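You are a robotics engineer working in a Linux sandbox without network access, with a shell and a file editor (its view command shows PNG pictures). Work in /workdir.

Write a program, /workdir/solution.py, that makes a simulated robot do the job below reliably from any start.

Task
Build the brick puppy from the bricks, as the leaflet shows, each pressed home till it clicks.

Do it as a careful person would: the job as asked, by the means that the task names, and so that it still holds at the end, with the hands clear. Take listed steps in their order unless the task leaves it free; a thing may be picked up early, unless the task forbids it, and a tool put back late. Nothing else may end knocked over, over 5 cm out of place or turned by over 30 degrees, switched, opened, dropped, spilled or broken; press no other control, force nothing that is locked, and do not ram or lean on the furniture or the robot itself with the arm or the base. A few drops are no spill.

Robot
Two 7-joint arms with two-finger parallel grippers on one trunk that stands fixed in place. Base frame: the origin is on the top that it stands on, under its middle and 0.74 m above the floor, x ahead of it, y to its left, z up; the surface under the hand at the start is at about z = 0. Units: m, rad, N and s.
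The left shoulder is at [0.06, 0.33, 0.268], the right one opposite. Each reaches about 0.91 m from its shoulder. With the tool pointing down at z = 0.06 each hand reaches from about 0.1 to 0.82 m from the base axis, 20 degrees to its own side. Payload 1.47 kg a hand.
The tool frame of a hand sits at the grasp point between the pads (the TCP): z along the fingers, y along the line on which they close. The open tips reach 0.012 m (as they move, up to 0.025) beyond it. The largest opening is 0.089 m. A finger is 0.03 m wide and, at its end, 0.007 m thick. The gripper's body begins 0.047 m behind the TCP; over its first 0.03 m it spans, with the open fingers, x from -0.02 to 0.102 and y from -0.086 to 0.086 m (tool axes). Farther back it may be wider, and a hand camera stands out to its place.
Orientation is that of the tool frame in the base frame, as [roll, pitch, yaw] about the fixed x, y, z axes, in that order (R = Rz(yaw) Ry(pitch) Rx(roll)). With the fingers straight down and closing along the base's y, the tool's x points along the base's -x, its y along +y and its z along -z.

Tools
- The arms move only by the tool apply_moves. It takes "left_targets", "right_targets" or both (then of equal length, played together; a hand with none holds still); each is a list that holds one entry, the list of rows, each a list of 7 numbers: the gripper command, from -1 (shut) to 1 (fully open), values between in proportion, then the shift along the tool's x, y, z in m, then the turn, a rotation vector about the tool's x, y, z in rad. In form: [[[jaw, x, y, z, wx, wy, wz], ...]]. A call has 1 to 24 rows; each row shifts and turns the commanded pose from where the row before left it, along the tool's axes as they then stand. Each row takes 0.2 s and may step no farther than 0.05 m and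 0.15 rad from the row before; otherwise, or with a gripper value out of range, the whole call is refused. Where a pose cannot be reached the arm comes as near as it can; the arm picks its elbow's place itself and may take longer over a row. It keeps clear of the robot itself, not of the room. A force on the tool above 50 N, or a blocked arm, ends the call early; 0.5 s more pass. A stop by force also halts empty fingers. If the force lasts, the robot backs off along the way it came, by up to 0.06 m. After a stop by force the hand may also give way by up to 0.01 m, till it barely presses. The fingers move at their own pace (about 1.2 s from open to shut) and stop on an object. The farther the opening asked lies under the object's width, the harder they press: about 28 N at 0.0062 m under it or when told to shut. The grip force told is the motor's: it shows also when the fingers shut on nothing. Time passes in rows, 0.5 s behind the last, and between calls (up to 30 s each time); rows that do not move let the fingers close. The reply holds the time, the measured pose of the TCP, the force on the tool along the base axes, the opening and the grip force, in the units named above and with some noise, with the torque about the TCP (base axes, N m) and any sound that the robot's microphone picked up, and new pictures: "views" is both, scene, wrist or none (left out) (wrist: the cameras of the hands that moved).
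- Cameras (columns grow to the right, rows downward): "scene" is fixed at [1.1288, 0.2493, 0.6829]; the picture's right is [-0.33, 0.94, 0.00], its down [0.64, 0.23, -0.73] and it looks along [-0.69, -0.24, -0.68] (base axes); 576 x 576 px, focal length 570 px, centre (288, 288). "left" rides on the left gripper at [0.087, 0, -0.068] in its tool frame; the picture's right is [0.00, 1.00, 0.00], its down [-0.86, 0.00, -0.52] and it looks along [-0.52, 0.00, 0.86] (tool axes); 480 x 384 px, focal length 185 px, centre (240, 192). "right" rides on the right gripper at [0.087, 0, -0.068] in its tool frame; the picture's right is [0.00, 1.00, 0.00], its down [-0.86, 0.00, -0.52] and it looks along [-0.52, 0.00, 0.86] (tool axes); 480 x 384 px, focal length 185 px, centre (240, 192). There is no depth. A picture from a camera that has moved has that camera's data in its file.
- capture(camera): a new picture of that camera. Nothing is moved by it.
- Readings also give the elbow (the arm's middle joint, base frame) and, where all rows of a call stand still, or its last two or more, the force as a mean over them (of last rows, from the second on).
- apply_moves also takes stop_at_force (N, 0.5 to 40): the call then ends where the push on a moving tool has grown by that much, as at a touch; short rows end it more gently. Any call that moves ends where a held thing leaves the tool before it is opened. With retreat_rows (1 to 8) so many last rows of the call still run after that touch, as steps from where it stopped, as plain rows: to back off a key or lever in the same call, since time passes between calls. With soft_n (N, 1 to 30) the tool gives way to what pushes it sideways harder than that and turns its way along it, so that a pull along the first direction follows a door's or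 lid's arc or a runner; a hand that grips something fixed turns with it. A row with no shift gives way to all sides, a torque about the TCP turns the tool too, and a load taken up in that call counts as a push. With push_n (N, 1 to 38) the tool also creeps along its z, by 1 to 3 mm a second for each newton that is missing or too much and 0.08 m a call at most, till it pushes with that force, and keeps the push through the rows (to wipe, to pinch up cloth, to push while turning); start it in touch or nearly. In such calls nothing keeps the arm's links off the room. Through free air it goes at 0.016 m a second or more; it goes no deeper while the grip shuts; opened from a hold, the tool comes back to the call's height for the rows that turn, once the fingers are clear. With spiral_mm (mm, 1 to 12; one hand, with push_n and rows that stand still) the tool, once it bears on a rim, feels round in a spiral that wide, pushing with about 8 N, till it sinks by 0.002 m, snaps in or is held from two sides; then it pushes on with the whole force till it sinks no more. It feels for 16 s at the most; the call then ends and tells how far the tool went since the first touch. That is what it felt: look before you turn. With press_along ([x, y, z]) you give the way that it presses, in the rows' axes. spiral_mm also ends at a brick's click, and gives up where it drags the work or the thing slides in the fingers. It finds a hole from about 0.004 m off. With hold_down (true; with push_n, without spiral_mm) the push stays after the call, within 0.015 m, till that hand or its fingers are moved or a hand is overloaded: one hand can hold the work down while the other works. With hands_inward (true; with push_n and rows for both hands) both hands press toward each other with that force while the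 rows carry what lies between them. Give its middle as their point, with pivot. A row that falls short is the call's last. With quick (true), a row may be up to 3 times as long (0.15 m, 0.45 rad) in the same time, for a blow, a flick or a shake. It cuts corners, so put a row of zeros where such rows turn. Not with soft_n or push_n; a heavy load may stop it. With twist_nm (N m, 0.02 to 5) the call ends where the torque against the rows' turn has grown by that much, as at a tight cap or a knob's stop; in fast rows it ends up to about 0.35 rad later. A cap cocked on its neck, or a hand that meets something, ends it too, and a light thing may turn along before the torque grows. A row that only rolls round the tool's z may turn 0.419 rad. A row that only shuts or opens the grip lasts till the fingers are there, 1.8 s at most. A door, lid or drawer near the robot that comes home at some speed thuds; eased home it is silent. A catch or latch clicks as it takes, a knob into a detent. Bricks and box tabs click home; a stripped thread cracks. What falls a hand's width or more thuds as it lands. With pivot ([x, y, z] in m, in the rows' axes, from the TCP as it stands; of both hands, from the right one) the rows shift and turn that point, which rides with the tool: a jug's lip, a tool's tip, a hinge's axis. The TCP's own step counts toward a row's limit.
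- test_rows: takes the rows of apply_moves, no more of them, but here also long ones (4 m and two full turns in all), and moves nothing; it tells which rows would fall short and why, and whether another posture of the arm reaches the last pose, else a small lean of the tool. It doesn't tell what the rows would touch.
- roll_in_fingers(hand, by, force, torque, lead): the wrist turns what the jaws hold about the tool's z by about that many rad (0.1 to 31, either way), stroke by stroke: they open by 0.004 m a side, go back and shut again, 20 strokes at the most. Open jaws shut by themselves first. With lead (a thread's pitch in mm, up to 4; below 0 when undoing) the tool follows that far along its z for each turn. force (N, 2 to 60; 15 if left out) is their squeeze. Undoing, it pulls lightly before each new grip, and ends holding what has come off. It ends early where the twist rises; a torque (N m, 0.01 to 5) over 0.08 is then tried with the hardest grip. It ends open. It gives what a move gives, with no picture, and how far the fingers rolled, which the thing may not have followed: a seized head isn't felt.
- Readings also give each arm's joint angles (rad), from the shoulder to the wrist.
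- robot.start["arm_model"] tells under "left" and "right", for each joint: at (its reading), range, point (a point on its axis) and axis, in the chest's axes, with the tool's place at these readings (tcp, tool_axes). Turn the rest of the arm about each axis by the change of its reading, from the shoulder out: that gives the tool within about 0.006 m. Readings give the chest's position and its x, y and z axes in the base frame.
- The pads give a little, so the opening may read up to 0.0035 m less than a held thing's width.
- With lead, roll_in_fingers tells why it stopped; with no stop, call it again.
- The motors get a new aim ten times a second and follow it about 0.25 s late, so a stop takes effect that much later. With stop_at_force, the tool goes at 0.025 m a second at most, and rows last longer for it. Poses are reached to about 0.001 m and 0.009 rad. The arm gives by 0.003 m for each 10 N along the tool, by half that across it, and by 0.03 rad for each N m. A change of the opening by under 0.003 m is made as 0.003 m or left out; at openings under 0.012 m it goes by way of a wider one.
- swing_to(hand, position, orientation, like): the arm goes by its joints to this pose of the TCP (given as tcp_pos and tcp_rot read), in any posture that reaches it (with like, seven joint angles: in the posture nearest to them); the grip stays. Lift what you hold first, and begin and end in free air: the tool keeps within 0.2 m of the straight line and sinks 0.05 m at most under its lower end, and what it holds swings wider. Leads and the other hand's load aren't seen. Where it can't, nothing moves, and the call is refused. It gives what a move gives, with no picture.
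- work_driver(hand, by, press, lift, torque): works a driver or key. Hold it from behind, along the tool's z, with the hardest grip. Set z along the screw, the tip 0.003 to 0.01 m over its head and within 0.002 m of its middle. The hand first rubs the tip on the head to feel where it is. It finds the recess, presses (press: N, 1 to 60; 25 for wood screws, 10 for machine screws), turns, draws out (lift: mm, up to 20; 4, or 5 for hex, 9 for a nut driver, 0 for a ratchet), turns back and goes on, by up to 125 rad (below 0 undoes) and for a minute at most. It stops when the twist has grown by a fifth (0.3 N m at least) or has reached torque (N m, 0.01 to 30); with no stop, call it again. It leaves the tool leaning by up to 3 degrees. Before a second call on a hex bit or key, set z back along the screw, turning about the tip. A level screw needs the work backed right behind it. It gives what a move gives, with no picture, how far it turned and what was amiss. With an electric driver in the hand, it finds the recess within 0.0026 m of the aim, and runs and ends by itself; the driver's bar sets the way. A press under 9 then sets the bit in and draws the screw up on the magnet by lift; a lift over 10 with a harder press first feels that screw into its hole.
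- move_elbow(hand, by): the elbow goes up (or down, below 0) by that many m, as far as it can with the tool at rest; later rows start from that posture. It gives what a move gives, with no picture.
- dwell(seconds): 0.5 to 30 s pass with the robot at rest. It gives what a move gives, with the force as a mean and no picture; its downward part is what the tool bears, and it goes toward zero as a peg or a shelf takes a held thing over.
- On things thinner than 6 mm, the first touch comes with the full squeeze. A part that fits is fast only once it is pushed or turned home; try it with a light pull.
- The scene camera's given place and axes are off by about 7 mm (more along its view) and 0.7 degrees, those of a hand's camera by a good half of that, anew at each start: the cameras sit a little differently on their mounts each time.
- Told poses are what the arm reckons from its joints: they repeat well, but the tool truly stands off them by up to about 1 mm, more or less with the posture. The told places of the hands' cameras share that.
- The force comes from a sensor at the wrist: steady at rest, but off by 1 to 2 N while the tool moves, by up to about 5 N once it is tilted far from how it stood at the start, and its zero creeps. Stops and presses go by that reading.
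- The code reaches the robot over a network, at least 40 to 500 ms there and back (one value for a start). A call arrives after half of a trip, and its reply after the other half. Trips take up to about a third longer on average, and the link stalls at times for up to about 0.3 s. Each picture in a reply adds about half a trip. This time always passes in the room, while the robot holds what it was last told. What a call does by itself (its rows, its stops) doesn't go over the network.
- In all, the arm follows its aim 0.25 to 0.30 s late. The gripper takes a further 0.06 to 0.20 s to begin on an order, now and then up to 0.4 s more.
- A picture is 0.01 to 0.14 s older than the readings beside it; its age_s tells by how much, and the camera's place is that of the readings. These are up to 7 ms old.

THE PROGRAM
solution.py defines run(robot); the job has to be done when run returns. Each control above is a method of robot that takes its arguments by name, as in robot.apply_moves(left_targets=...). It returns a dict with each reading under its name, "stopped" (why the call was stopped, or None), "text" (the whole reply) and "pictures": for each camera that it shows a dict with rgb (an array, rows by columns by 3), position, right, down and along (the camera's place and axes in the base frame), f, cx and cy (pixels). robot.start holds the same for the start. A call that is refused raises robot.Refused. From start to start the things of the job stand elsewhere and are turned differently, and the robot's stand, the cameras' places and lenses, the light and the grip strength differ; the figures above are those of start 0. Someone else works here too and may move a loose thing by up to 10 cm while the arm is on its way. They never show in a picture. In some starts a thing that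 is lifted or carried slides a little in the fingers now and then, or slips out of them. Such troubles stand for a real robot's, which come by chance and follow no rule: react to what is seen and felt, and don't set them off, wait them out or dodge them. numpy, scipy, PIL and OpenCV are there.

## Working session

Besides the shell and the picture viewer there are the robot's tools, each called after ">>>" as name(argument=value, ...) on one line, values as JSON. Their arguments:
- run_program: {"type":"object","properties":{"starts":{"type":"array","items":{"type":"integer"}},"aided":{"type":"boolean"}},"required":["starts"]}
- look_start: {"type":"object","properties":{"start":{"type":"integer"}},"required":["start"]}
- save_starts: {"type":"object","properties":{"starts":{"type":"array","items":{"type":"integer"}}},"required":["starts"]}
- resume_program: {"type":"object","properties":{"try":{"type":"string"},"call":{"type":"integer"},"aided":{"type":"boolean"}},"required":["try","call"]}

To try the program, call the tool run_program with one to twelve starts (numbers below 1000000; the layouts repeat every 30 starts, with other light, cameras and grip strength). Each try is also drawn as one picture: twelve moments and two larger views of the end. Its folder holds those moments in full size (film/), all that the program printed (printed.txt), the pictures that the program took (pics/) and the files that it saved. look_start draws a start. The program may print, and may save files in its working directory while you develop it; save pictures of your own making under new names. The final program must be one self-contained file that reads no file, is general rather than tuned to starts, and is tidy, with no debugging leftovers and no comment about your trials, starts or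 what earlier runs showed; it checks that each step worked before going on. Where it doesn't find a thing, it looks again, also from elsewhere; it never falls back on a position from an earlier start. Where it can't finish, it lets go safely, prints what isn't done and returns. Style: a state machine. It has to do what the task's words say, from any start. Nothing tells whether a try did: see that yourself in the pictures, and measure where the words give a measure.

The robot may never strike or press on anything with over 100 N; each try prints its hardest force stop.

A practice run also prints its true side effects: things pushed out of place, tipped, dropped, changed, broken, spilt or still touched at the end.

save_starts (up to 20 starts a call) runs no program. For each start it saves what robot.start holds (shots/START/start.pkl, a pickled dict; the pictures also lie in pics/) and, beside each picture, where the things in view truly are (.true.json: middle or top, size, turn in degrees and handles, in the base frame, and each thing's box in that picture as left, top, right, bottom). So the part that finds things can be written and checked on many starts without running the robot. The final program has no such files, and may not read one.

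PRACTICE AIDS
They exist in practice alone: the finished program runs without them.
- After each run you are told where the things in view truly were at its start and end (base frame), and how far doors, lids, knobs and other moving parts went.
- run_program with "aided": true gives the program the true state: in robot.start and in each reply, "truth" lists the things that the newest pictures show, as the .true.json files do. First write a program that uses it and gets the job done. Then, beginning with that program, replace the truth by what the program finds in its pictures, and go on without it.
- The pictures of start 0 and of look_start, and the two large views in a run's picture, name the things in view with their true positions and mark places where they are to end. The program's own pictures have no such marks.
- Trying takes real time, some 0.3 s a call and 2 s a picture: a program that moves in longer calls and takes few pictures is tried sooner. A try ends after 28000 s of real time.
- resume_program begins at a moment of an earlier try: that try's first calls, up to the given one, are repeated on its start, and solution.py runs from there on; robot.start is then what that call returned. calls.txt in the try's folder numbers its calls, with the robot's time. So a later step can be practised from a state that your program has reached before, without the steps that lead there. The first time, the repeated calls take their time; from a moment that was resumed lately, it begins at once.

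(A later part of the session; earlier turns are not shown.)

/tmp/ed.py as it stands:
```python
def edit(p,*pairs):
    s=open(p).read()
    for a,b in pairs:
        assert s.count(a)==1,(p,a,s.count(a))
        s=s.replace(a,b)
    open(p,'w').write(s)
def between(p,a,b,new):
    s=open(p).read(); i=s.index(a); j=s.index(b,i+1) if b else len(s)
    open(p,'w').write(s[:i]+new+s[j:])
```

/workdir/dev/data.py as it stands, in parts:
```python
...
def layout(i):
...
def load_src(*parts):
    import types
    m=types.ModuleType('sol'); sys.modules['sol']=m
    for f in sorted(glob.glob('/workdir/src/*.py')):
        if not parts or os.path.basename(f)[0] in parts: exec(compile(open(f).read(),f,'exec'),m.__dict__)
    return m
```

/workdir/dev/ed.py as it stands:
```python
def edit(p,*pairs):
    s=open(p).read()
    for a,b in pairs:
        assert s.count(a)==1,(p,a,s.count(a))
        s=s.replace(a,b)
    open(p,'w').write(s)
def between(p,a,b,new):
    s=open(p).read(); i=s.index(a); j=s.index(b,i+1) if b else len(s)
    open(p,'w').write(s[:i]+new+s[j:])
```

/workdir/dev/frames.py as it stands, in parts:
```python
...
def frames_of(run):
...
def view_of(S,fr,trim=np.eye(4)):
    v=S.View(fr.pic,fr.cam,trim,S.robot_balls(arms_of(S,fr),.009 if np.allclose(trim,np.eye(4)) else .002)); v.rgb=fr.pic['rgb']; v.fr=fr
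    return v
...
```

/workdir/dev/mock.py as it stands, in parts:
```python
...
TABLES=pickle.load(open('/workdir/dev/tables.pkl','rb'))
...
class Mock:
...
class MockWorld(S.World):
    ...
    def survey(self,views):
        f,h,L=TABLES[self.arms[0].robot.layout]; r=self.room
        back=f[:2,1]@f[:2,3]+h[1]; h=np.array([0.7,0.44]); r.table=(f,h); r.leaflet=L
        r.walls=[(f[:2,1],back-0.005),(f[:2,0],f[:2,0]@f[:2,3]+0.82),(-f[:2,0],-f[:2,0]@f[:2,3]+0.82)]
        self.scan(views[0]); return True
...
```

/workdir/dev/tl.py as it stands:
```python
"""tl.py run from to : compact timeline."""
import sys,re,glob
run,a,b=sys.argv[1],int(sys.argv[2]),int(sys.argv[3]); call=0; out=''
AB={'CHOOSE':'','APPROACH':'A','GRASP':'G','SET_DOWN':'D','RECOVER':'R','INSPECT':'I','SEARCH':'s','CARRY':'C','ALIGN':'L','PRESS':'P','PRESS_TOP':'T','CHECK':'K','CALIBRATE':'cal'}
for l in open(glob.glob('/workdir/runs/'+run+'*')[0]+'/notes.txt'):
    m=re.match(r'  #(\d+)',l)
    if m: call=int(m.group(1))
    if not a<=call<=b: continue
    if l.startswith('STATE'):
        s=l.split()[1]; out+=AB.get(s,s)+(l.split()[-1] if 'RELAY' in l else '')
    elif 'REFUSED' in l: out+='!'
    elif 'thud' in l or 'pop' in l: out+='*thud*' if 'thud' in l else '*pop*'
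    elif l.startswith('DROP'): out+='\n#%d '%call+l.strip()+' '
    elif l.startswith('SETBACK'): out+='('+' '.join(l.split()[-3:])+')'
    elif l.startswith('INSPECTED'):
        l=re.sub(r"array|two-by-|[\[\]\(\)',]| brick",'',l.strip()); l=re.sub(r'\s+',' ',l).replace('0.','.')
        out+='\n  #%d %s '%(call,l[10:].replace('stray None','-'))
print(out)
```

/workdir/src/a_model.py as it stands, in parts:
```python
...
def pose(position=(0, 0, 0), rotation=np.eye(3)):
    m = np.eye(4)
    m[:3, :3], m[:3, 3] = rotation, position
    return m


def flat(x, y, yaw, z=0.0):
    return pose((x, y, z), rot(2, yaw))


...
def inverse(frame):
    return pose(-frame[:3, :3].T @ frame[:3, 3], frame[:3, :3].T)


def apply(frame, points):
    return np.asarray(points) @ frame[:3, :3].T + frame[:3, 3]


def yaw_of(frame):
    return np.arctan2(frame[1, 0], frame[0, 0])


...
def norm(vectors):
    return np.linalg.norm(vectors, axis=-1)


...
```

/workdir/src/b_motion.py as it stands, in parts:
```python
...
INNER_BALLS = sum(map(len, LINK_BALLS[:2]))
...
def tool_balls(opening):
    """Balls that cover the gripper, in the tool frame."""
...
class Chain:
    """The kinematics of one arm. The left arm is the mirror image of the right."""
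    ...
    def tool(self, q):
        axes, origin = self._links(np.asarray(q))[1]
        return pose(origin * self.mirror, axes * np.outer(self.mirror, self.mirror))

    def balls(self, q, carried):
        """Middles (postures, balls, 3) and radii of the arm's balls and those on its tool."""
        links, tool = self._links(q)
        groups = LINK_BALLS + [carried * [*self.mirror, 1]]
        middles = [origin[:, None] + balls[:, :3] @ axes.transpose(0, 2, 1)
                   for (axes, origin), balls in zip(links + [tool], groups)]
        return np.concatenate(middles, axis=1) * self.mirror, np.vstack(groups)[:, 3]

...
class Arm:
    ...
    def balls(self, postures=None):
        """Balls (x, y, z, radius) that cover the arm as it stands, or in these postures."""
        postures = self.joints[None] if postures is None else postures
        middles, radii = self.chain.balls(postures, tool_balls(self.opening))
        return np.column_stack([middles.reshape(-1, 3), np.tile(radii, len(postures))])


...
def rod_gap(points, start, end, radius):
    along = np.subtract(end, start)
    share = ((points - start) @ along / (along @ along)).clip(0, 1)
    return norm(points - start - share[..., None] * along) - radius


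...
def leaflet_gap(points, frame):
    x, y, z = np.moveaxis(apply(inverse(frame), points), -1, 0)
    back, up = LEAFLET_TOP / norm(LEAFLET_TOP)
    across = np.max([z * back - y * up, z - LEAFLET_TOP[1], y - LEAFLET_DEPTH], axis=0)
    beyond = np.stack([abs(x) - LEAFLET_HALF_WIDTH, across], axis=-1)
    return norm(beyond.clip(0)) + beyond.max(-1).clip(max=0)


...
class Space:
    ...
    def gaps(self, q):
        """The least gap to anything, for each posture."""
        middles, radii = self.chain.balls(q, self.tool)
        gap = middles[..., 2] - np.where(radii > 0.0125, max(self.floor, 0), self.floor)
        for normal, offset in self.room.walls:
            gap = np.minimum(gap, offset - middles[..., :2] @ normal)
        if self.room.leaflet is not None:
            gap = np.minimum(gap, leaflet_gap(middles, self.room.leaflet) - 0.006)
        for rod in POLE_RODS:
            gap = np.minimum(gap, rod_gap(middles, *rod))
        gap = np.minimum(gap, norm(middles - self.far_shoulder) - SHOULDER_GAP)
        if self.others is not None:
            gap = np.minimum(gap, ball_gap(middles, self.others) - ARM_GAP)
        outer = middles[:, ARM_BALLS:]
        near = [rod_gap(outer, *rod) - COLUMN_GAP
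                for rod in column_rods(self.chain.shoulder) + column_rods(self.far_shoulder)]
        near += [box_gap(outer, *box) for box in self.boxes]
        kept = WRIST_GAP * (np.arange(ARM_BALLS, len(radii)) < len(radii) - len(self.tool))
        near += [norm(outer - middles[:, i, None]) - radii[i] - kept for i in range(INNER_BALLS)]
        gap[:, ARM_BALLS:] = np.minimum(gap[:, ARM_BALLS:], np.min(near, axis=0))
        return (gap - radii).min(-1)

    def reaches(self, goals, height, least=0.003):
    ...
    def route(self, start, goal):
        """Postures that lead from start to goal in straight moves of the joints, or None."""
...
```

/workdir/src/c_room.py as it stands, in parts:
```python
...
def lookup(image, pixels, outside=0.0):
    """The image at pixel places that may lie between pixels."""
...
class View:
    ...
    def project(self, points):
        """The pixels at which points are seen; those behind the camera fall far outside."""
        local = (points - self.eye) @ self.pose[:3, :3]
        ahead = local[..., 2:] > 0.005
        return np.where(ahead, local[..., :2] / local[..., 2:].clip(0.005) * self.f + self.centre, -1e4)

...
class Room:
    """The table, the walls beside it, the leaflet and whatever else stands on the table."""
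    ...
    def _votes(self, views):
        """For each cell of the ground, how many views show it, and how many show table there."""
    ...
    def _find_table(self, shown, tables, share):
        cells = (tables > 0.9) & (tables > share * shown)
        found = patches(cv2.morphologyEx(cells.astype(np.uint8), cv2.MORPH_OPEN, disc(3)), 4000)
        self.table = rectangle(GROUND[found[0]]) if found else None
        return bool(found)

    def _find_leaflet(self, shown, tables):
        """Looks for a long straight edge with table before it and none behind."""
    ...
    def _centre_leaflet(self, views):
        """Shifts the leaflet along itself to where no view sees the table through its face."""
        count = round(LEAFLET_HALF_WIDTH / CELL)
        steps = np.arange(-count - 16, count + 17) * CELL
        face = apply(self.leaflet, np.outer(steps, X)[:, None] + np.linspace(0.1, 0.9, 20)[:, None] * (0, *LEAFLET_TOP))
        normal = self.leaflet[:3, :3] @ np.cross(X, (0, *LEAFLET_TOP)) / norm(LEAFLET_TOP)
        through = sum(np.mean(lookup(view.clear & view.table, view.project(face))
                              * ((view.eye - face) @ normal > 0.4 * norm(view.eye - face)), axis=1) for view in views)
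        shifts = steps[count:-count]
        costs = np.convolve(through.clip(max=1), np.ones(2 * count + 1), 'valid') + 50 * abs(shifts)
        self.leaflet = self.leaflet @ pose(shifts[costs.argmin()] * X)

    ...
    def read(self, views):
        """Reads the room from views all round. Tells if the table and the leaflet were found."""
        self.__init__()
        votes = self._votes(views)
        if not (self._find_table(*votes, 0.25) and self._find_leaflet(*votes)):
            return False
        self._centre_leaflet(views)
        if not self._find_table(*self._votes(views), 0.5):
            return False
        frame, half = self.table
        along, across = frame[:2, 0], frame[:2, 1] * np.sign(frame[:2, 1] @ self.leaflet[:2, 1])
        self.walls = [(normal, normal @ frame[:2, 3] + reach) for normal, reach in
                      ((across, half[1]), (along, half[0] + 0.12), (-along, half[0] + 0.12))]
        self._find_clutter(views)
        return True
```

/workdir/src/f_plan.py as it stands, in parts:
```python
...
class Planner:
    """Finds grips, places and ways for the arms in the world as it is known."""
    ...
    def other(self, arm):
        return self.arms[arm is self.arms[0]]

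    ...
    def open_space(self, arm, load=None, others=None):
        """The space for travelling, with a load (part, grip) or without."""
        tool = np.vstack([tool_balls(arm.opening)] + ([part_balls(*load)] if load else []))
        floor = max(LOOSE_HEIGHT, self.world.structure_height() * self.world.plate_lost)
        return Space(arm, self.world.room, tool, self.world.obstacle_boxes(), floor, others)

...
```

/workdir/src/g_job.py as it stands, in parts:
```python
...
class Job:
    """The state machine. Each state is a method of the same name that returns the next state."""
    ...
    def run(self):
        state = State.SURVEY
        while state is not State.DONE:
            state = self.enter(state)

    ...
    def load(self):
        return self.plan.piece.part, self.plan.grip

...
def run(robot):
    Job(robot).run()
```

```bash
cd /workdir/dev; export OMP_NUM_THREADS=1; cat > t_leaf4.py <<'E'
from frames import *
S=load_src('a','b','c')
runs=[d for d in sorted(glob.glob('/workdir/runs/01[5-8]*')+glob.glob('/workdir/runs/02[4-9]*')) if os.path.exists(d+'/log.pkl')]
rows=[]
for d in runs[int(sys.argv[1])::2]:
    F=frames_of(d); sv=[f for f in F if f.state=='SURVEY']
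    if len(sv)<2: continue
    room=S.Room(); V=[view_of(S,f) for f in sv]
    votes=room._votes(V); room._find_table(*votes,0.25); room._find_leaflet(*votes)
    i=int(d.split('start')[1]); L=[t for t in layout(i) if t['name']=='leaflet'][0]
    Lt=S.flat(*L['centre'][:2],np.radians(L['yaw']))@S.pose((0,-0.0965,0)); E=S.inverse(Lt)@room.leaflet
    count = round(S.LEAFLET_HALF_WIDTH / S.CELL); steps = np.arange(-count - 16, count + 17) * S.CELL
    face = S.apply(room.leaflet, np.outer(steps, S.X)[:, None] + np.linspace(0.1, 0.9, 20)[:, None] * (0, *S.LEAFLET_TOP))
    normal = room.leaflet[:3, :3] @ np.cross(S.X, (0, *S.LEAFLET_TOP)) / S.norm(S.LEAFLET_TOP)
    out={}
    for c in (0.2,0.25,0.3,0.35,0.4):
        through = sum(np.mean(S.lookup(v.clear & v.table, v.project(face))*((v.eye - face) @ normal > c * S.norm(v.eye - face)), axis=1) for v in V)
        shifts = steps[count:-count]
        for p in (5,15,30,50):
            costs = np.convolve(through.clip(max=1), np.ones(2 * count + 1), 'valid') + p * abs(shifts)
            out[c,p]=(E[0,3]+shifts[costs.argmin()])*1000
    rows.append((i,E[0,3]*1000,out))
pickle.dump(rows,open(f'/tmp/leaf{sys.argv[1]}.pkl','wb'))
E
(timeout 500 python t_leaf4.py 0 & timeout 500 python t_leaf4.py 1; wait)
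python - <<'E'
import pickle,numpy as np
rows=pickle.load(open('/tmp/leaf0.pkl','rb'))+pickle.load(open('/tmp/leaf1.pkl','rb'))
print(len(rows),'raw',[(i,round(e)) for i,e,o in rows if abs(e)>14])
for k in rows[0][2]:
    print(k,'rms %.1f'%np.sqrt(np.mean([o[k]**2 for i,e,o in rows])),[(i,round(o[k])) for i,e,o in rows if abs(o[k])>14])
E
```

```text
51 raw [(103, -22), (116, 45)]
(0.2, 5) rms 4.0 []
(0.2, 15) rms 4.2 []
(0.2, 30) rms 4.4 [(116, 15)]
(0.2, 50) rms 4.9 [(116, 20)]
(0.25, 5) rms 5.1 [(119, -23)]
(0.25, 15) rms 5.1 [(119, -23)]
(0.25, 30) rms 5.2 [(119, -23)]
(0.25, 50) rms 3.9 []
(0.3, 5) rms 8.8 [(119, -33), (116, 45)]
(0.3, 15) rms 8.8 [(119, -33), (116, 45)]
(0.3, 30) rms 8.5 [(119, -28), (116, 45)]
(0.3, 50) rms 7.8 [(116, 45)]
(0.35, 5) rms 7.7 [(116, 45)]
(0.35, 15) rms 7.8 [(116, 45)]
(0.35, 30) rms 7.7 [(116, 45)]
(0.35, 50) rms 7.6 [(116, 45)]
(0.4, 5) rms 8.2 [(107, 19), (116, 45)]
(0.4, 15) rms 8.1 [(116, 45)]
(0.4, 30) rms 7.9 [(116, 45)]
(0.4, 50) rms 7.8 [(116, 45)]
```

```bash
cd /workdir/dev; export OMP_NUM_THREADS=1; python - <<'E'
from ed import *
edit('/workdir/src/c_room.py',("normal > 0.4 * norm","normal > 0.2 * norm"),("+ 50 * abs(shifts)","+ 15 * abs(shifts)"))
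E
(timeout 560 python mock.py $(seq 0 2 28) > /tmp/m0.txt 2>&1 & timeout 560 python mock.py $(seq 1 2 29) > /tmp/m1.txt 2>&1; wait); cat /tmp/m0.txt /tmp/m1.txt | grep -v "^presses\|^The puppy is built.$" | cut -c1-220
```

```text
0 built 14 calls 382 swings 99 pics 91 cal ['left', 'right'] approaches 15 ['11 black 2x4 brick-0.60'] 10 s
2 built 14 calls 350 swings 67 pics 91 cal ['right', 'left'] approaches 15 ['4 brown 2x3 brick-0.60'] 6 s
4 built 14 calls 369 swings 88 pics 91 cal ['right', 'left'] approaches 15 ['5 white 2x2 brick-0.45'] 9 s
6 built 14 calls 369 swings 88 pics 91 cal ['left', 'right'] approaches 15 ['5 white 2x2 brick-0.45'] 9 s
8 built 14 calls 360 swings 79 pics 91 cal ['left', 'right'] approaches 15 ['5 white 2x2 brick-0.60'] 8 s
10 built 14 calls 394 swings 98 pics 96 cal ['left', 'right'] approaches 16 ['5 white 2x2 brick-0.60', '10 brown 2x4 brick-0.45'] 12 s
12 built 14 calls 424 swings 100 pics 106 cal ['left', 'right'] approaches 18 ['2 orange 2x2 brick-0.45', '11 black 2x4 brick-0.60', '12 beige slope-0.60', '13 brown tile-0.45'] 13 s
14 built 14 calls 366 swings 84 pics 91 cal ['right', 'left'] approaches 15 ['9 red 2x2 plate-0.60'] 9 s
16 built 14 calls 383 swings 82 pics 96 cal ['right', 'left'] approaches 16 ['5 white 2x2 brick-0.45', '7 brown 2x2 brick-0.45'] 9 s
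18 built 14 calls 349 swings 67 pics 91 cal ['right', 'left'] approaches 15 ['9 red 2x2 plate-0.45'] 6 s
20 built 14 calls 494 swings 140 pics 116 cal ['left', 'right'] approaches 20 ['0 white 2x2 brick-0.45', '1 white 2x2 brick-0.45', '5 white 2x2 brick-0.45', '7 brown 2x2 brick-0.60', '10 brown 2x4 brick 0.25', '13 brown 
22 built 14 calls 371 swings 90 pics 91 cal ['left', 'right'] approaches 15 ['11 black 2x4 brick-0.45'] 6 s
24 built 14 calls 361 swings 80 pics 86 cal ['right', 'left'] approaches 14 [] 5 s
#311 [10] there was no way to the brown 2x4 brick
#334 [10] the brown 2x4 brick could not be set down
#335 [10] the brown 2x4 brick could not be set down
#336 [10] the brown 2x4 brick could not be set down
#337 [10] the brown 2x4 brick could not be set down
#338 [10] the brown 2x4 brick could not be set down
26 built 14 calls 472 swings 120 pics 115 cal ['left', 'right'] approaches 20 ['4 brown 2x3 brick-0.25', '8 white slope-0.60', '9 red 2x2 plate 0.25', '10 brown 2x4 brick-0.25', '11 black 2x4 brick 0.50'] 21 s
#174 [5] the right camera had no clear views to be set by
#176 [5] the right camera had no clear views to be set by
28 built 14 calls 382 swings 85 pics 96 cal ['left', 'right'] approaches 16 ['2 orange 2x2 brick-0.60', '4 brown 2x3 brick-0.60'] 14 s
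  cal right 3 brown tile
1 built 14 calls 403 swings 93 pics 100 cal ['left', 'right'] approaches 17 ['4 brown 2x3 brick 1.00', '5 white 2x2 brick 0.25', '11 black 2x4 brick 0.25'] 20 s
3 built 14 calls 380 swings 85 pics 96 cal ['left', 'right'] approaches 16 ['7 brown 2x2 brick-0.60', '10 brown 2x4 brick-0.45'] 10 s
5 built 14 calls 385 swings 90 pics 96 cal ['left', 'right'] approaches 16 ['4 brown 2x3 brick-0.60', '5 white 2x2 brick-0.60'] 9 s
7 built 14 calls 417 swings 106 pics 101 cal ['left', 'right'] approaches 17 ['4 brown 2x3 brick-0.60', '7 brown 2x2 brick 0.85', '11 black 2x4 brick 0.50'] 13 s
9 built 14 calls 350 swings 72 pics 87 cal ['right'] approaches 15 ['11 black 2x4 brick 0.00'] 8 s
11 built 14 calls 349 swings 71 pics 87 cal ['left'] approaches 15 ['11 black 2x4 brick 0.50'] 5 s
13 built 14 calls 448 swings 121 pics 106 cal ['right', 'left'] approaches 18 ['5 white 2x2 brick 0.85', '9 red 2x2 plate 0.25', '11 black 2x4 brick 0.50', '13 brown tile 0.70'] 11 s
15 built 14 calls 457 swings 119 pics 111 cal ['right', 'left'] approaches 19 ['1 white 2x2 brick-0.25', '5 white 2x2 brick-0.45', '10 brown 2x4 brick 0.25', '12 beige slope-0.45', '13 brown tile-0.45'] 24 s
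17 built 14 calls 355 swings 78 pics 87 cal ['right'] approaches 15 ['9 red 2x2 plate-0.60'] 8 s
19 built 14 calls 374 swings 93 pics 91 cal ['right', 'left'] approaches 15 ['4 brown 2x3 brick-0.60'] 8 s
drag [ 0.0318  0.0318 -0.    ]
21 built 14 calls 392 swings 100 pics 95 cal ['right', 'left'] approaches 15 ['9 red 2x2 plate 0.25'] 11 s
23 built 14 calls 379 swings 97 pics 91 cal ['left', 'right'] approaches 15 ['13 brown tile-0.25'] 6 s
25 built 14 calls 420 swings 108 pics 101 cal ['right', 'left'] approaches 17 ['2 orange 2x2 brick-0.45', '9 red 2x2 plate-0.60', '11 black 2x4 brick-0.25'] 13 s
drag [ 0.045 -0.    -0.   ]
27 built 14 calls 445 swings 140 pics 100 cal ['right', 'left'] approaches 16 ['4 brown 2x3 brick-0.45', '8 white slope-0.60'] 17 s
29 built 14 calls 410 swings 106 pics 97 cal ['left'] approaches 17 ['7 brown 2x2 brick-0.45', '10 brown 2x4 brick 0.25', '12 beige slope-0.60'] 28 s
```

```bash
cd /workdir/dev; export OMP_NUM_THREADS=1; cat > /tmp/dbg.py <<'E'
import sys; sys.path.insert(0,'/workdir/dev')
from mock import *
i=int(sys.argv[1])
old=S.Planner.travel
def travel(self,arm,joints,load=None):
    q0=arm.joints.copy()
    r=old(self,arm,joints,load)
    if not r:
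        sp=self.open_space(arm,load); o=self.other(arm)
        sp2=self.open_space(arm,load,o.balls())
        print('FAIL',arm.hand,'from',q0.round(2),'to',joints.round(2),'gaps',sp.gaps(np.array([q0,joints])),'route',sp.route(q0,joints) is not None,'with other',sp2.gaps(np.array([q0,joints])),'tool',arm.chain.tool(q0)[:3,3],arm.chain.tool(joints)[:3,3],'other',o.joints.round(2),self.open_space(o).gaps(o.joints[None]))
    return r
S.Planner.travel=travel
m=Mock(i); m.layout=i%30; job=S.Job(m); job.run()
print(TABLES[i%30][2][:3,3],S.yaw_of(TABLES[i%30][2]))
E
timeout 200 python /tmp/dbg.py 26; timeout 200 python /tmp/dbg.py 28
```

```text
FAIL right from [0.71 0.03 0.   2.16 0.   0.95 0.71] to [ 0.37  1.09 -0.06  0.76 -0.2   1.22  1.31] gaps [0.0124 0.0136] route False with other [0.0124 0.0136] tool [ 0.409  -0.03    0.1774] [ 0.7634 -0.1313  0.1057] other [-0.   -0.14 -0.    1.62  0.    1.67  0.  ] [0.188]
#311 [10] there was no way to the brown 2x4 brick
FAIL right from [ 0.37  1.1  -0.06  0.79 -0.2   1.18 -1.82] to [0.58 0.94 0.01 1.04 0.13 1.38 0.55] gaps [0.0136 0.0128] route False with other [0.0136 0.0128] tool [ 0.7634 -0.1313  0.0857] [0.5709 0.05   0.0807] other [ 0.4  -0.14 -0.    1.62  0.    1.67  1.57] [0.188]
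#333 [10] the brown 2x4 brick could not be set down
FAIL right from [ 0.37  1.19 -0.09  0.36 -0.15  1.51 -1.89] to [ 0.66  1.   -0.01  0.91 -0.03  1.47 -0.13] gaps [0.0136 0.0125] route False with other [ 0.0136 -0.0051] tool [ 0.762  -0.1315  0.177 ] [0.5707 0.0507 0.0807] other [ 0.4  -0.14 -0.    1.62  0.    1.67  1.57] [0.188]
#334 [10] the brown 2x4 brick could not be set down
FAIL right from [ 0.37  1.18 -0.09  0.38 -0.15  1.5  -1.89] to [ 0.77  0.88 -0.1   1.15 -0.12  1.28 -0.83] gaps [0.0136 0.0122] route False with other [ 0.0136 -0.0272] tool [ 0.762  -0.1315  0.1774] [0.57   0.0509 0.0807] other [ 0.4  -0.14 -0.    1.62  0.    1.67  1.57] [0.188]
#335 [10] the brown 2x4 brick could not be set down
FAIL right from [ 0.37  1.18 -0.09  0.38 -0.15  1.5  -1.89] to [ 0.62  0.77 -0.08  1.36  0.34  1.1   1.17] gaps [0.0136 0.0127] route False with other [0.0136 0.0127] tool [ 0.762  -0.1315  0.1774] [0.5707 0.0493 0.0807] other [ 0.4  -0.14 -0.    1.62  0.    1.67  1.57] [0.188]
#336 [10] the brown 2x4 brick could not be set down
FAIL right from [ 0.37  1.18 -0.09  0.38 -0.15  1.5  -1.89] to [ 0.73  0.71 -0.02  1.48 -0.29  0.96 -1.47] gaps [0.0136 0.0123] route False with other [ 0.0136 -0.0267] tool [ 0.762  -0.1315  0.1774] [0.5693 0.0507 0.0807] other [ 0.4  -0.14 -0.    1.62  0.    1.67  1.57] [0.188]
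#337 [10] the brown 2x4 brick could not be set down
FAIL right from [ 0.37  1.18 -0.09  0.38 -0.15  1.5  -1.89] to [0.51 0.63 0.09 1.64 0.23 0.74 1.99] gaps [0.0136 0.013 ] route True with other [0.0136 0.013 ] tool [ 0.762  -0.1315  0.1774] [0.57   0.0491 0.0807] other [ 0.4  -0.14 -0.    1.62  0.    1.67  1.57] [0.188]
#338 [10] the brown 2x4 brick could not be set down
FAIL right from [ 0.37  1.18 -0.09  0.38 -0.15  1.5  -1.89] to [ 0.72  0.6  -0.06  1.71 -0.21  0.65 -2.3 ] gaps [0.0136 0.0123] route False with other [ 0.0136 -0.0073] tool [ 0.762  -0.1315  0.1774] [0.5691 0.05   0.0807] other [ 0.4  -0.14 -0.    1.62  0.    1.67  1.57] [0.188]
#339 [10] the brown 2x4 brick could not be set down
FAIL right from [ 0.37  1.18 -0.09  0.38 -0.15  1.5  -1.89] to [ 0.77  0.58 -0.15  1.77  0.22  0.56  2.84] gaps [0.0136 0.0122] route False with other [0.0136 0.0122] tool [ 0.762  -0.1315  0.1774] [0.5693 0.0493 0.0807] other [ 0.4  -0.14 -0.    1.62  0.    1.67  1.57] [0.188]
#340 [10] the brown 2x4 brick could not be set down
FAIL right from [ 0.37  1.18 -0.09  0.38 -0.15  1.5  -1.89] to [ 0.79  0.11 -0.02  2.34 -0.    0.94 -0.02] gaps [0.0136 0.0122] route False with other [0.0136 0.0122] tool [ 0.762  -0.1315  0.1774] [ 0.3307 -0.0693  0.0807] other [ 0.4  -0.14 -0.    1.62  0.    1.67  1.57] [0.188]
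#341 [10] the brown 2x4 brick could not be set down
FAIL right from [ 0.37  1.18 -0.09  0.38 -0.15  1.5  -1.89] to [ 1.52  0.09 -0.67  2.4  -0.14  0.86 -0.62] gaps [0.0136 0.0117] route False with other [0.0136 0.0117] tool [ 0.762  -0.1315  0.1774] [ 0.33   -0.0691  0.0807] other [ 0.4  -0.14 -0.    1.62  0.    1.67  1.57] [0.188]
#342 [10] the brown 2x4 brick could not be set down
FAIL right from [ 0.37  1.18 -0.09  0.38 -0.15  1.5  -1.89] to [-0.51 -0.05  1.18  2.54  0.46  0.71  1.08] gaps [0.0136 0.0166] route False with other [0.0136 0.0166] tool [ 0.762  -0.1315  0.1774] [ 0.3307 -0.0707  0.0807] other [ 0.4  -0.14 -0.    1.62  0.    1.67  1.57] [0.188]
#343 [10] the brown 2x4 brick could not be set down
FAIL right from [ 0.37  1.18 -0.09  0.38 -0.15  1.5  -1.89] to [ 0.63 -0.12  0.18  2.71 -0.41  0.4  -1.96] gaps [0.0136 0.0126] route False with other [0.0136 0.0126] tool [ 0.762  -0.1315  0.1774] [ 0.3291 -0.07    0.0807] other [ 0.4  -0.14 -0.    1.62  0.    1.67  1.57] [0.188]
#344 [10] the brown 2x4 brick could not be set down
FAIL right from [ 0.37  1.18 -0.09  0.38 -0.15  1.5  -1.89] to [ 0.92 -0.12 -0.2   2.71  0.42  0.42  1.92] gaps [0.0136 0.0119] route False with other [0.0136 0.0119] tool [ 0.762  -0.1315  0.1774] [ 0.33   -0.0709  0.0807] other [ 0.4  -0.14 -0.    1.62  0.    1.67  1.57] [0.188]
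#345 [10] the brown 2x4 brick could not be set down
FAIL right from [ 0.37  1.18 -0.09  0.38 -0.15  1.5  -1.89] to [ 1.88 -0.05 -1.01  2.55 -0.46  0.69 -1.12] gaps [0.0136 0.0124] route False with other [0.0136 0.0124] tool [ 0.762  -0.1315  0.1774] [ 0.3293 -0.0693  0.0807] other [ 0.4  -0.14 -0.    1.62  0.    1.67  1.57] [0.188]
#346 [10] the brown 2x4 brick could not be set down
FAIL right from [ 0.37  1.18 -0.09  0.38 -0.15  1.5  -1.89] to [0.63 0.89 0.12 1.17 0.18 1.12 1.41] gaps [0.0136 0.0126] route False with other [ 0.0136 -0.0155] tool [ 0.762  -0.1315  0.1774] [0.5407 0.1393 0.0807] other [ 0.4  -0.14 -0.    1.62  0.    1.67  1.57] [0.188]
#347 [10] the brown 2x4 brick could not be set down
FAIL right from [ 0.37  1.18 -0.09  0.38 -0.15  1.5  -1.89] to [ 0.93  0.88 -0.12  1.18 -0.17  1.11 -1.43] gaps [0.0136 0.0119] route False with other [ 0.0136 -0.0526] tool [ 0.762  -0.1315  0.1774] [0.5393 0.1407 0.0807] other [ 0.4  -0.14 -0.    1.62  0.    1.67  1.57] [0.188]
#348 [10] the brown 2x4 brick could not be set down
presses 11111111110000
Not done, as the brown 2x4 brick could not be set down. Still to put on: brown 2x4 brick (step 7), black 2x4 brick (step 8), beige slope (step 8), brown tile (step 9).
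[ 0.3541 -0.24    0.    ] 3.036872898470133
FAIL right from [-0.11 -0.74  0.07  2.32  0.05  1.57 -0.06] to [ 0.7   0.1   0.    2.2   0.    0.85 -2.44] gaps [0.0147 0.064 ] route False with other [ 0.0147 -0.1542] tool [ 0.32  -0.33   0.348] [ 0.415 -0.03   0.139] other [ 0.86  0.17  0.    2.2  -0.    0.78  0.86] [0.0412]
FAIL right from [-0.11 -0.74  0.07  2.32  0.05  1.57 -0.06] to [0.82 0.09 0.   2.2  0.   0.85 2.39] gaps [0.0147 0.0696] route False with other [ 0.0147 -0.1582] tool [ 0.32  -0.33   0.348] [0.375 0.01  0.139] other [ 0.86  0.17  0.    2.2  -0.    0.78  0.86] [0.0412]
FAIL right from [-0.11 -0.74  0.07  2.32  0.05  1.57 -0.06] to [ 0.83 -0.08 -0.    2.41  0.    0.82  0.83] gaps [0.0147 0.0399] route False with other [ 0.0147 -0.1467] tool [ 0.32  -0.33   0.348] [ 0.335 -0.03   0.139] other [ 0.86  0.17  0.    2.2  -0.    0.78  0.86] [0.0412]
FAIL right from [-0.11 -0.74  0.07  2.32  0.05  1.57 -0.06] to [ 0.69 -0.08 -0.    2.4   0.    0.82 -0.88] gaps [0.0147 0.0303] route False with other [ 0.0147 -0.1346] tool [ 0.32  -0.33   0.348] [ 0.375 -0.07   0.139] other [ 0.86  0.17  0.    2.2  -0.    0.78  0.86] [0.0412]
FAIL right from [-0.11 -0.74  0.07  2.32  0.05  1.57 -0.06] to [ 1.11  0.04  0.    2.4   0.    0.7  -2.04] gaps [0.0147 0.0619] route False with other [0.0147 0.0619] tool [ 0.32  -0.33   0.348] [0.249 0.046 0.1  ] other [-0.   -0.4  -0.    2.09  0.    1.45  1.57] [0.1842]
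FAIL right from [-0.11 -0.74  0.07  2.32  0.05  1.57 -0.06] to [1.23 0.1  0.   2.32 0.   0.72 2.8 ] gaps [0.0147 0.0619] route True with other [0.0147 0.0325] tool [ 0.32  -0.33   0.348] [0.209 0.086 0.1  ] other [-0.   -0.4  -0.    2.09  0.    1.45  1.57] [0.1842]
FAIL right from [-0.11 -0.74  0.07  2.32  0.05  1.57 -0.06] to [ 1.29 -0.05 -0.    2.5   0.    0.69  1.29] gaps [0.0147 0.0619] route False with other [0.0147 0.0395] tool [ 0.32  -0.33   0.348] [0.169 0.046 0.1  ] other [-0.   -0.4  -0.    2.09  0.    1.45  1.57] [0.1842]
FAIL right from [-0.11 -0.74  0.07  2.32  0.05  1.57 -0.06] to [ 1.15 -0.12 -0.    2.59  0.    0.68 -0.42] gaps [0.0147 0.0556] route False with other [0.0147 0.0556] tool [ 0.32  -0.33   0.348] [0.209 0.006 0.1  ] other [-0.   -0.4  -0.    2.09  0.    1.45  1.57] [0.1842]
#176 [5] the right camera had no clear views to be set by
FAIL right from [-0.11 -0.74  0.07  2.32  0.05  1.57 -0.06] to [ 0.73  0.12  0.    2.17  0.    0.85 -2.81] gaps [0.0147 0.0693] route False with other [0.0147 0.0693] tool [ 0.32  -0.33   0.348] [ 0.4118 -0.0144  0.139 ] other [-0.   -0.4  -0.    2.09  0.    1.45  1.57] [0.1842]
FAIL right from [-0.11 -0.74  0.07  2.32  0.05  1.57 -0.06] to [0.84 0.05 0.   2.25 0.   0.84 2.01] gaps [0.0147 0.0697] route False with other [0.0147 0.0697] tool [ 0.32  -0.33   0.348] [0.3594 0.0068 0.139 ] other [-0.   -0.4  -0.    2.09  0.    1.45  1.57] [0.1842]
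FAIL right from [-0.11 -0.74  0.07  2.32  0.05  1.57 -0.06] to [ 0.8  -0.11 -0.    2.44  0.    0.81  0.4 ] gaps [0.0147 0.0312] route False with other [0.0147 0.0312] tool [ 0.32  -0.33   0.348] [ 0.3382 -0.0456  0.139 ] other [-0.   -0.4  -0.    2.09  0.    1.45  1.57] [0.1842]
FAIL right from [-0.11 -0.74  0.07  2.32  0.05  1.57 -0.06] to [ 0.67 -0.03 -0.    2.35  0.    0.82 -1.3 ] gaps [0.0147 0.0372] route False with other [0.0147 0.0372] tool [ 0.32  -0.33   0.348] [ 0.3906 -0.0668  0.139 ] other [-0.   -0.4  -0.    2.09  0.    1.45  1.57] [0.1842]
FAIL right from [-0.11 -0.74  0.07  2.32  0.05  1.57 -0.06] to [ 1.21  0.3   0.    2.06  0.    0.79 -2.33] gaps [0.0147 0.0614] route False with other [0.0147 0.0202] tool [ 0.32  -0.33   0.348] [0.2398 0.1466 0.1   ] other [-0.   -0.4  -0.    2.09  0.    1.45  1.57] [0.1842]
FAIL right from [-0.11 -0.74  0.07  2.32  0.05  1.57 -0.06] to [1.32 0.31 0.   2.04 0.   0.8  2.49] gaps [0.0147 0.0121] route False with other [ 0.0147 -0.0353] tool [ 0.32  -0.33   0.348] [0.1874 0.1678 0.1   ] other [-0.   -0.4  -0.    2.09  0.    1.45  1.57] [0.1842]
FAIL right from [-0.11 -0.74  0.07  2.32  0.05  1.57 -0.06] to [1.34 0.15 0.   2.26 0.   0.73 0.94] gaps [0.0147 0.0401] route False with other [ 0.0147 -0.0157] tool [ 0.32  -0.33   0.348] [0.1662 0.1154 0.1   ] other [-0.   -0.4  -0.    2.09  0.    1.45  1.57] [0.1842]
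FAIL right from [-0.11 -0.74  0.07  2.32  0.05  1.57 -0.06] to [ 1.21  0.13  0.    2.28  0.    0.73 -0.76] gaps [0.0147 0.0514] route False with other [0.0147 0.0004] tool [ 0.32  -0.33   0.348] [0.2186 0.0942 0.1   ] other [-0.   -0.4  -0.    2.09  0.    1.45  1.57] [0.1842]
#176 [5] the right camera had no clear views to be set by
presses 11111111111111
The puppy is built.
[ 0.4141 -0.249   0.    ] 3.036872898470133
```

```bash
cd /workdir/dev; export OMP_NUM_THREADS=1; cat > /tmp/dbg2.py <<'E'
import sys; sys.path.insert(0,'/workdir/dev')
from mock import *
m=Mock(0)
for i in range(30):
    L=TABLES[i][2]
    for h in ('left','right'):
        ch=m.ch[h]
        q=np.zeros((25,7)); q[:,0]=np.linspace(-1.5,2.1,25); q[:,3]=2
        mid,r=ch.balls(q,S.tool_balls(0.05))
        g=(S.leaflet_gap(mid[:,:3],L)-r[:3]).min(1)
        if g.min()<0.04: print(i,h,(g*1000).round().astype(int))
print(np.linspace(-1.5,2.1,25).round(2))
E
python /tmp/dbg2.py
```

```text
1 right [ 8 17 27 38 49 60 71 78 78 77 77 76 75 75 74 74 73 73 73 73 73 73 74 74 74]
7 right [19 28 38 48 59 71 82 89 90 89 88 88 87 86 86 86 85 85 85 85 85 85 85 86 86]
26 right [-27 -17  -7   3   9  15  21  23  23  22  21  21  20  19  19  18  18  18  18  18  18  18  18  19  19]
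28 right [ 8 16 26 36 48 59 70 80 83 82 82 81 80 80 79 79 78 78 78 78 78 78 78 79 79]
[-1.5  -1.35 -1.2  -1.05 -0.9  -0.75 -0.6  -0.45 -0.3  -0.15  0.    0.15  0.3   0.45  0.6   0.75  0.9   1.05  1.2   1.35  1.5   1.65  1.8   1.95  2.1 ]
```

```bash
cd /workdir/dev; export OMP_NUM_THREADS=1; cat > /tmp/dbg3.py <<'E'
import sys; sys.path.insert(0,'/workdir/dev')
from mock import *
m=Mock(28); m.layout=28; job=S.Job(m); job.survey()
arm=job.arms[1]; sp=job.planner.open_space(arm)
a=np.array([-0.11,-0.74,0.07,2.32,0.05,1.57,-0.06]); b=np.array([0.84,0.05,0.,2.25,0.,0.84,2.01])
q=np.linspace(a,b,11); print(sp.gaps(q))
mid,r=arm.chain.balls(q,sp.tool)
for n,o in job.world.room.walls: g=o-mid[...,:2]@n-r; print('wall',n,o,g.min(1),g.argmin(1))
g=S.leaflet_gap(mid,job.world.room.leaflet)-r; print(g.min(1),g.argmin(1))
for rod in S.POLE_RODS: g=S.rod_gap(mid,*rod)-r; print(g.min(1),g.argmin(1))
for t in range(4):
    t0=time.time(); print(sp.route(a,b) is not None,time.time()-t0)
E
python /tmp/dbg3.py
```

```text
[ 0.0143 -0.0015 -0.0128 -0.0191 -0.0205 -0.0168 -0.0081  0.0053  0.023   0.0447  0.0696]
wall [-0. -1.] 0.4550000083446502 [ 0.0143 -0.0015 -0.0128 -0.0191 -0.0205 -0.0168 -0.0081  0.0053  0.023   0.0447  0.0696] [10 10 10 10 10 10 10 10 10 10 10]
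wall [-1.  0.] 0.472500033378601 [0.3183 0.3432 0.3622 0.3814 0.4003 0.4174 0.4201 0.4228 0.4252 0.4243 0.4189] [10  8  8  7  7  4  4  4  4  2  2]
wall [ 1. -0.] 1.1674999666213988 [0.7348 0.7116 0.6926 0.6785 0.67   0.6674 0.6712 0.6814 0.698  0.7108 0.7264] [30 30 30 30 30 30 30 30 30 53 53]
[0.0685 0.0555 0.0602 0.0809 0.0805 0.0801 0.0797 0.0793 0.079  0.0787 0.0784] [38 38 38  0  0  0  0  0  0  0  0]
[0.2551 0.2534 0.2524 0.252  0.2523 0.2533 0.2549 0.2572 0.2601 0.2635 0.2675] [2 2 2 2 2 2 2 2 2 2 2]
[0.1771 0.1842 0.1902 0.1885 0.1877 0.1878 0.1889 0.1908 0.1937 0.1973 0.2017] [4 4 2 2 2 2 2 2 2 2 2]
False 0.29645609855651855
False 0.2671213150024414
False 0.28017759323120117
False 0.22040629386901855
```

```bash
cd /workdir/dev; export OMP_NUM_THREADS=1; cat > t_wall.py <<'E'
from data import *
S=load_src('a','b')
TABLES=pickle.load(open('tables.pkl','rb'))
for d in sorted(glob.glob('/workdir/runs/01[5-9]*')+glob.glob('/workdir/runs/02*')):
    if not os.path.exists(d+'/log.pkl'): continue
    i=int(d.split('start')[1]); f,h,L=TABLES[i%30]; back=f[:2,1]@f[:2,3]+h[1]; n=f[:2,1]
    if min(back-n@np.array([0.06,y]) for y in (.33,-.33))>0.25: continue
    log=pickle.load(open(d+'/log.pkl','rb')); st=log[0][2]; out=[]
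    for hand in ('left','right'):
        ch=S.Chain(hand,st['arm_model'][hand]['range'])
        Q=np.array([r[hand+'_joint angles'] for _,_,r in log if isinstance(r,dict) and hand+'_joint angles' in r])
        Q=np.vstack([np.linspace(a,b,6) for a,b in zip(Q,Q[1:]) if abs(a-b).max()>0.01]+[Q[:1]])
        mid,r=ch.balls(Q,S.tool_balls(0.05)); g=back-mid[...,:2]@n-r
        k=np.unravel_index(g.argmin(),g.shape)
        if g.min()<0.03: out.append((hand,'start %.3f'%g[-1].min(),'min %.3f'%g.min(),'ball',int(k[1]),'z %.2f'%mid[k][2]))
    print(os.path.basename(d),i%30,'sh %.3f'%min(back-n@np.array([0.06,y]) for y in (.33,-.33)),out,'leant' in open(d+'/notes.txt').read())
E
timeout 500 python t_wall.py; ls /workdir/shots/28/pics
```

```text
015_start34 4 sh 0.124 [('right', 'start 0.029', 'min -0.012', 'ball', 10, 'z 0.56')] False
016_start37 7 sh 0.145 [('right', 'start -0.084', 'min -0.084', 'ball', 10, 'z 0.52')] False
016_start41 11 sh 0.140 [('right', 'start -0.084', 'min -0.084', 'ball', 10, 'z 0.52')] False
016_start43 13 sh 0.150 [('right', 'start -0.038', 'min -0.038', 'ball', 10, 'z 0.54')] False
018_start101 11 sh 0.140 [('right', 'start -0.043', 'min -0.043', 'ball', 10, 'z 0.54')] False
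018_start103 13 sh 0.150 [('right', 'start -0.041', 'min -0.041', 'ball', 10, 'z 0.53')] False
018_start97 7 sh 0.145 [('right', 'start -0.074', 'min -0.074', 'ball', 10, 'z 0.53')] False
019_start103 13 sh 0.150 [('right', 'start 0.014', 'min 0.014', 'ball', 19, 'z 0.69')] False
020_start103 13 sh 0.150 [('right', 'start 0.014', 'min 0.014', 'ball', 19, 'z 0.69')] False
021_start103 13 sh 0.150 [('right', 'start 0.014', 'min 0.014', 'ball', 19, 'z 0.69')] False
022_start103 13 sh 0.150 [('right', 'start 0.014', 'min 0.014', 'ball', 19, 'z 0.69')] False
023_start103 13 sh 0.150 [('right', 'start 0.014', 'min 0.014', 'ball', 19, 'z 0.69')] False
025_start116 26 sh 0.150 [('right', 'start 0.060', 'min -0.045', 'ball', 30, 'z 0.51')] True
025_start118 28 sh 0.130 [('right', 'start -0.073', 'min -0.073', 'ball', 10, 'z 0.54')] False
025_start120 0 sh 0.155 [('right', 'start -0.063', 'min -0.063', 'ball', 10, 'z 0.52')] False
025_start121 1 sh 0.140 [('right', 'start -0.033', 'min -0.033', 'ball', 10, 'z 0.55')] False
025_start124 4 sh 0.124 [('right', 'start 0.009', 'min -0.010', 'ball', 10, 'z 0.56')] False
000_left.json
000_left.png
000_left.true.json
000_right.json
000_right.png
000_right.true.json
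000_scene.json
000_scene.png
000_scene.true.json
```

View /workdir/shots/28/pics/000_scene.png

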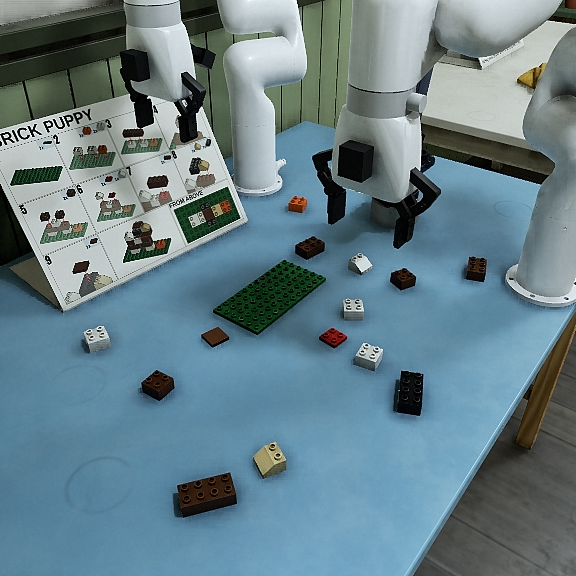

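```bash
cd /workdir/dev; export OMP_NUM_THREADS=1; python - <<'E'
from ed import *
edit('/workdir/src/c_room.py',("((across, half[1]), (along,","((across, half[1] + 0.035), (along,"))
edit('mock.py',("back-0.005","back+0.03"))
edit('/workdir/src/b_motion.py',("""        return (gap - radii).min(-1)
""","""        return ((gap - radii) * np.where(np.arange(len(radii)) < INNER_BALLS, 2, 1)).min(-1)
"""),('''"""The least gap to anything, for each posture."""''','''"""The least gap to anything, for each posture. The shoulder needs less room: its gaps count twice."""'''))
E
(timeout 560 python mock.py 26 56 86 1 4 > /tmp/m0.txt 2>&1 & timeout 560 python mock.py 28 58 88 7 116 > /tmp/m1.txt 2>&1; wait); cat /tmp/m0.txt /tmp/m1.txt | grep -v "^presses\|^The puppy is built.$" | cut -c1-220
```

```text
26 built 14 calls 454 swings 112 pics 111 cal ['right', 'left'] approaches 19 ['4 brown 2x3 brick-0.25', '8 white slope-0.60', '9 red 2x2 plate 0.25', '10 brown 2x4 brick 0.25', '11 black 2x4 brick 0.50'] 18 s
56 built 14 calls 483 swings 130 pics 116 cal ['right', 'left'] approaches 20 ['1 white 2x2 brick 0.50', '2 orange 2x2 brick-0.25', '4 brown 2x3 brick 0.25', '5 white 2x2 brick-0.45', '7 brown 2x2 brick 0.25', '11 black 
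#258 [9] there was no way to the red 2x2 plate
86 built 14 calls 463 swings 130 pics 110 cal ['right', 'left'] approaches 19 ['8 white slope-0.60', '9 red 2x2 plate-0.60', '10 brown 2x4 brick 0.50', '11 black 2x4 brick 0.50'] 20 s
1 built 14 calls 399 swings 88 pics 101 cal ['left', 'right'] approaches 17 ['4 brown 2x3 brick 1.00', '5 white 2x2 brick 0.25', '11 black 2x4 brick 0.25'] 12 s
4 built 14 calls 361 swings 80 pics 91 cal ['right', 'left'] approaches 15 ['5 white 2x2 brick-0.45'] 7 s
28 built 14 calls 378 swings 81 pics 96 cal ['left', 'right'] approaches 16 ['2 orange 2x2 brick-0.60', '4 brown 2x3 brick-0.60'] 11 s
58 built 14 calls 406 swings 97 pics 101 cal ['left', 'right'] approaches 17 ['1 white 2x2 brick-0.45', '5 white 2x2 brick-0.45', '8 white slope-0.60'] 13 s
#165 [5] there was no way to the white 2x2 brick
#174 [5] there was no way to the white 2x2 brick
88 built 14 calls 514 swings 152 pics 124 cal ['left', 'right'] approaches 22 ['1 white 2x2 brick 0.25', '5 white 2x2 brick 0.50', '7 brown 2x2 brick-0.25', '8 white slope 0.25', '9 red 2x2 plate-0.60', '11 black 2x4 bri
7 built 14 calls 413 swings 100 pics 101 cal ['left', 'right'] approaches 17 ['4 brown 2x3 brick-0.45', '7 brown 2x2 brick 0.85', '11 black 2x4 brick 0.50'] 11 s
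116 built 14 calls 457 swings 118 pics 111 cal ['right', 'left'] approaches 19 ['2 orange 2x2 brick 0.25', '4 brown 2x3 brick-0.45', '7 brown 2x2 brick-0.60', '8 white slope 0.25', '12 beige slope-0.45'] 11 s
```

```bash
cd /workdir/dev; export OMP_NUM_THREADS=1; python tl.py 025_start116 320 480 | cut -c1-400; grep -n "white slope" ../runs/025_start116/notes.txt | grep -v STATE | cut -c1-260 | head -30
```

```text
FIRMAGCLPKFIRMAAssss!!!!sssAI
  #431 4 white slope .09 .213 . - true  AsAsss!!AsAssssI
22:SAW scan [('brown 2x4 brick', 0.557, -0.307, 0.0), ('white slope', 0.583, -0.402, 0.0), ('orange 2x2 brick', 0.279, -0.017, 0.0), ('white 2x2 brick', 0.325, 0.192, 0.0), ('brown 2x3 brick', 0.478, 0.171, 0.0), ('brown tile', 0.397, 0.118, 0.0), ('white slop
24:SAW scan [('brown 2x3 brick', 0.484, 0.175, 0.0), ('brown tile', 0.404, 0.121, 0.0), ('black 2x4 brick', 0.824, 0.103, 0.0), ('white 2x2 brick', 0.607, 0.066, 0.0), ('white 2x2 brick', 0.639, 0.174, 0.0), ('brown 2x2 brick', 0.677, 0.094, 0.0), ('red 2x2 pl
32:SAW scan [('brown 2x4 brick', 0.529, -0.425, 0.0), ('white slope', 0.536, -0.384, 0.0)]
34:SAW scan [('white slope', 0.591, -0.295, 0.0), ('white slope', 0.607, 0.091, 0.0), ('white slope', 0.636, 0.207, 0.0)]
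36:SAW scan [('white slope', 0.604, 0.085, 0.0), ('white slope', 0.638, 0.195, 0.0), ('brown 2x3 brick', 0.766, -0.116, 0.0)]
82:SAW scan [('white slope', 0.1, 0.216, 0.0), ('white 2x2 brick', 0.239, 0.206, 0.0)]
462:SAW scan [('brown tile', 0.399, 0.125, 0.0), ('white slope', 0.098, 0.216, 0.0), ('white 2x2 brick', 0.237, 0.207, 0.0)]
468:SAW scan [('brown tile', 0.399, 0.125, 0.0), ('white slope', 0.098, 0.216, 0.0), ('white 2x2 brick', 0.237, 0.207, 0.0)]
716:SAW scan [('white slope', 0.09, 0.213, 0.0)]
742:SAW scan [('white slope', 0.097, 0.217, 0.0)]
746:SAW scan [('white slope', 0.094, 0.217, 0.0)]
747:INSPECTED 4 white slope [0.09  0.213 0.   ] stray None true []
760:SAW scan [('brown tile', 0.4, 0.123, 0.0), ('white slope', 0.1, 0.215, 0.0)]
799:SAW scan [('white slope', 0.098, 0.216, 0.0)]
812:SAW scan [('brown 2x4 brick', -0.265, -0.266, 0.0), ('white slope', 0.096, 0.217, 0.0)]
881:INSPECTED 4 white slope [-0.256 -0.052  0.   ] stray None true []
915:SAW scan [('beige slope', 0.593, -0.058, 0.0), ('brown 2x4 brick', 0.765, -0.131, 0.0), ('brown 2x4 brick', 0.546, -0.35, 0.0), ('white slope', 0.545, -0.312, 0.0)]
920:INSPECTED 4 white slope [ 0.594 -0.059  0.   ] stray None true []
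933:INSPECTED 2 white slope [ 0.64 -0.2   0.  ] stray None true []
961:INSPECTED 4 white slope [ 0.42 -0.2   0.  ] stray None true []
988:INSPECTED 4 white slope [0.64 0.02 0.  ] stray None true []
1008:INSPECTED 4 white slope [0.42 0.02 0.  ] stray None true []
1033:INSPECTED 4 white slope [ 0.2 -0.2  0. ] stray None true []
1071:INSPECTED 4 white slope [0.2  0.02 0.  ] stray None true []
1095:INSPECTED 4 white slope [0.64 0.24 0.  ] stray None true []
1112:SAW scan [('brown tile', 0.4, 0.125, 0.0), ('white slope', 0.088, 0.213, 0.0)]
1115:INSPECTED 4 white slope [0.42 0.24 0.  ] stray None true []
1140:SAW scan [('white slope', 0.096, 0.219, 0.0)]
1144:SAW scan [('white slope', 0.098, 0.216, 0.0)]
1145:INSPECTED 4 white slope [0.088 0.213 0.   ] stray None true []
```

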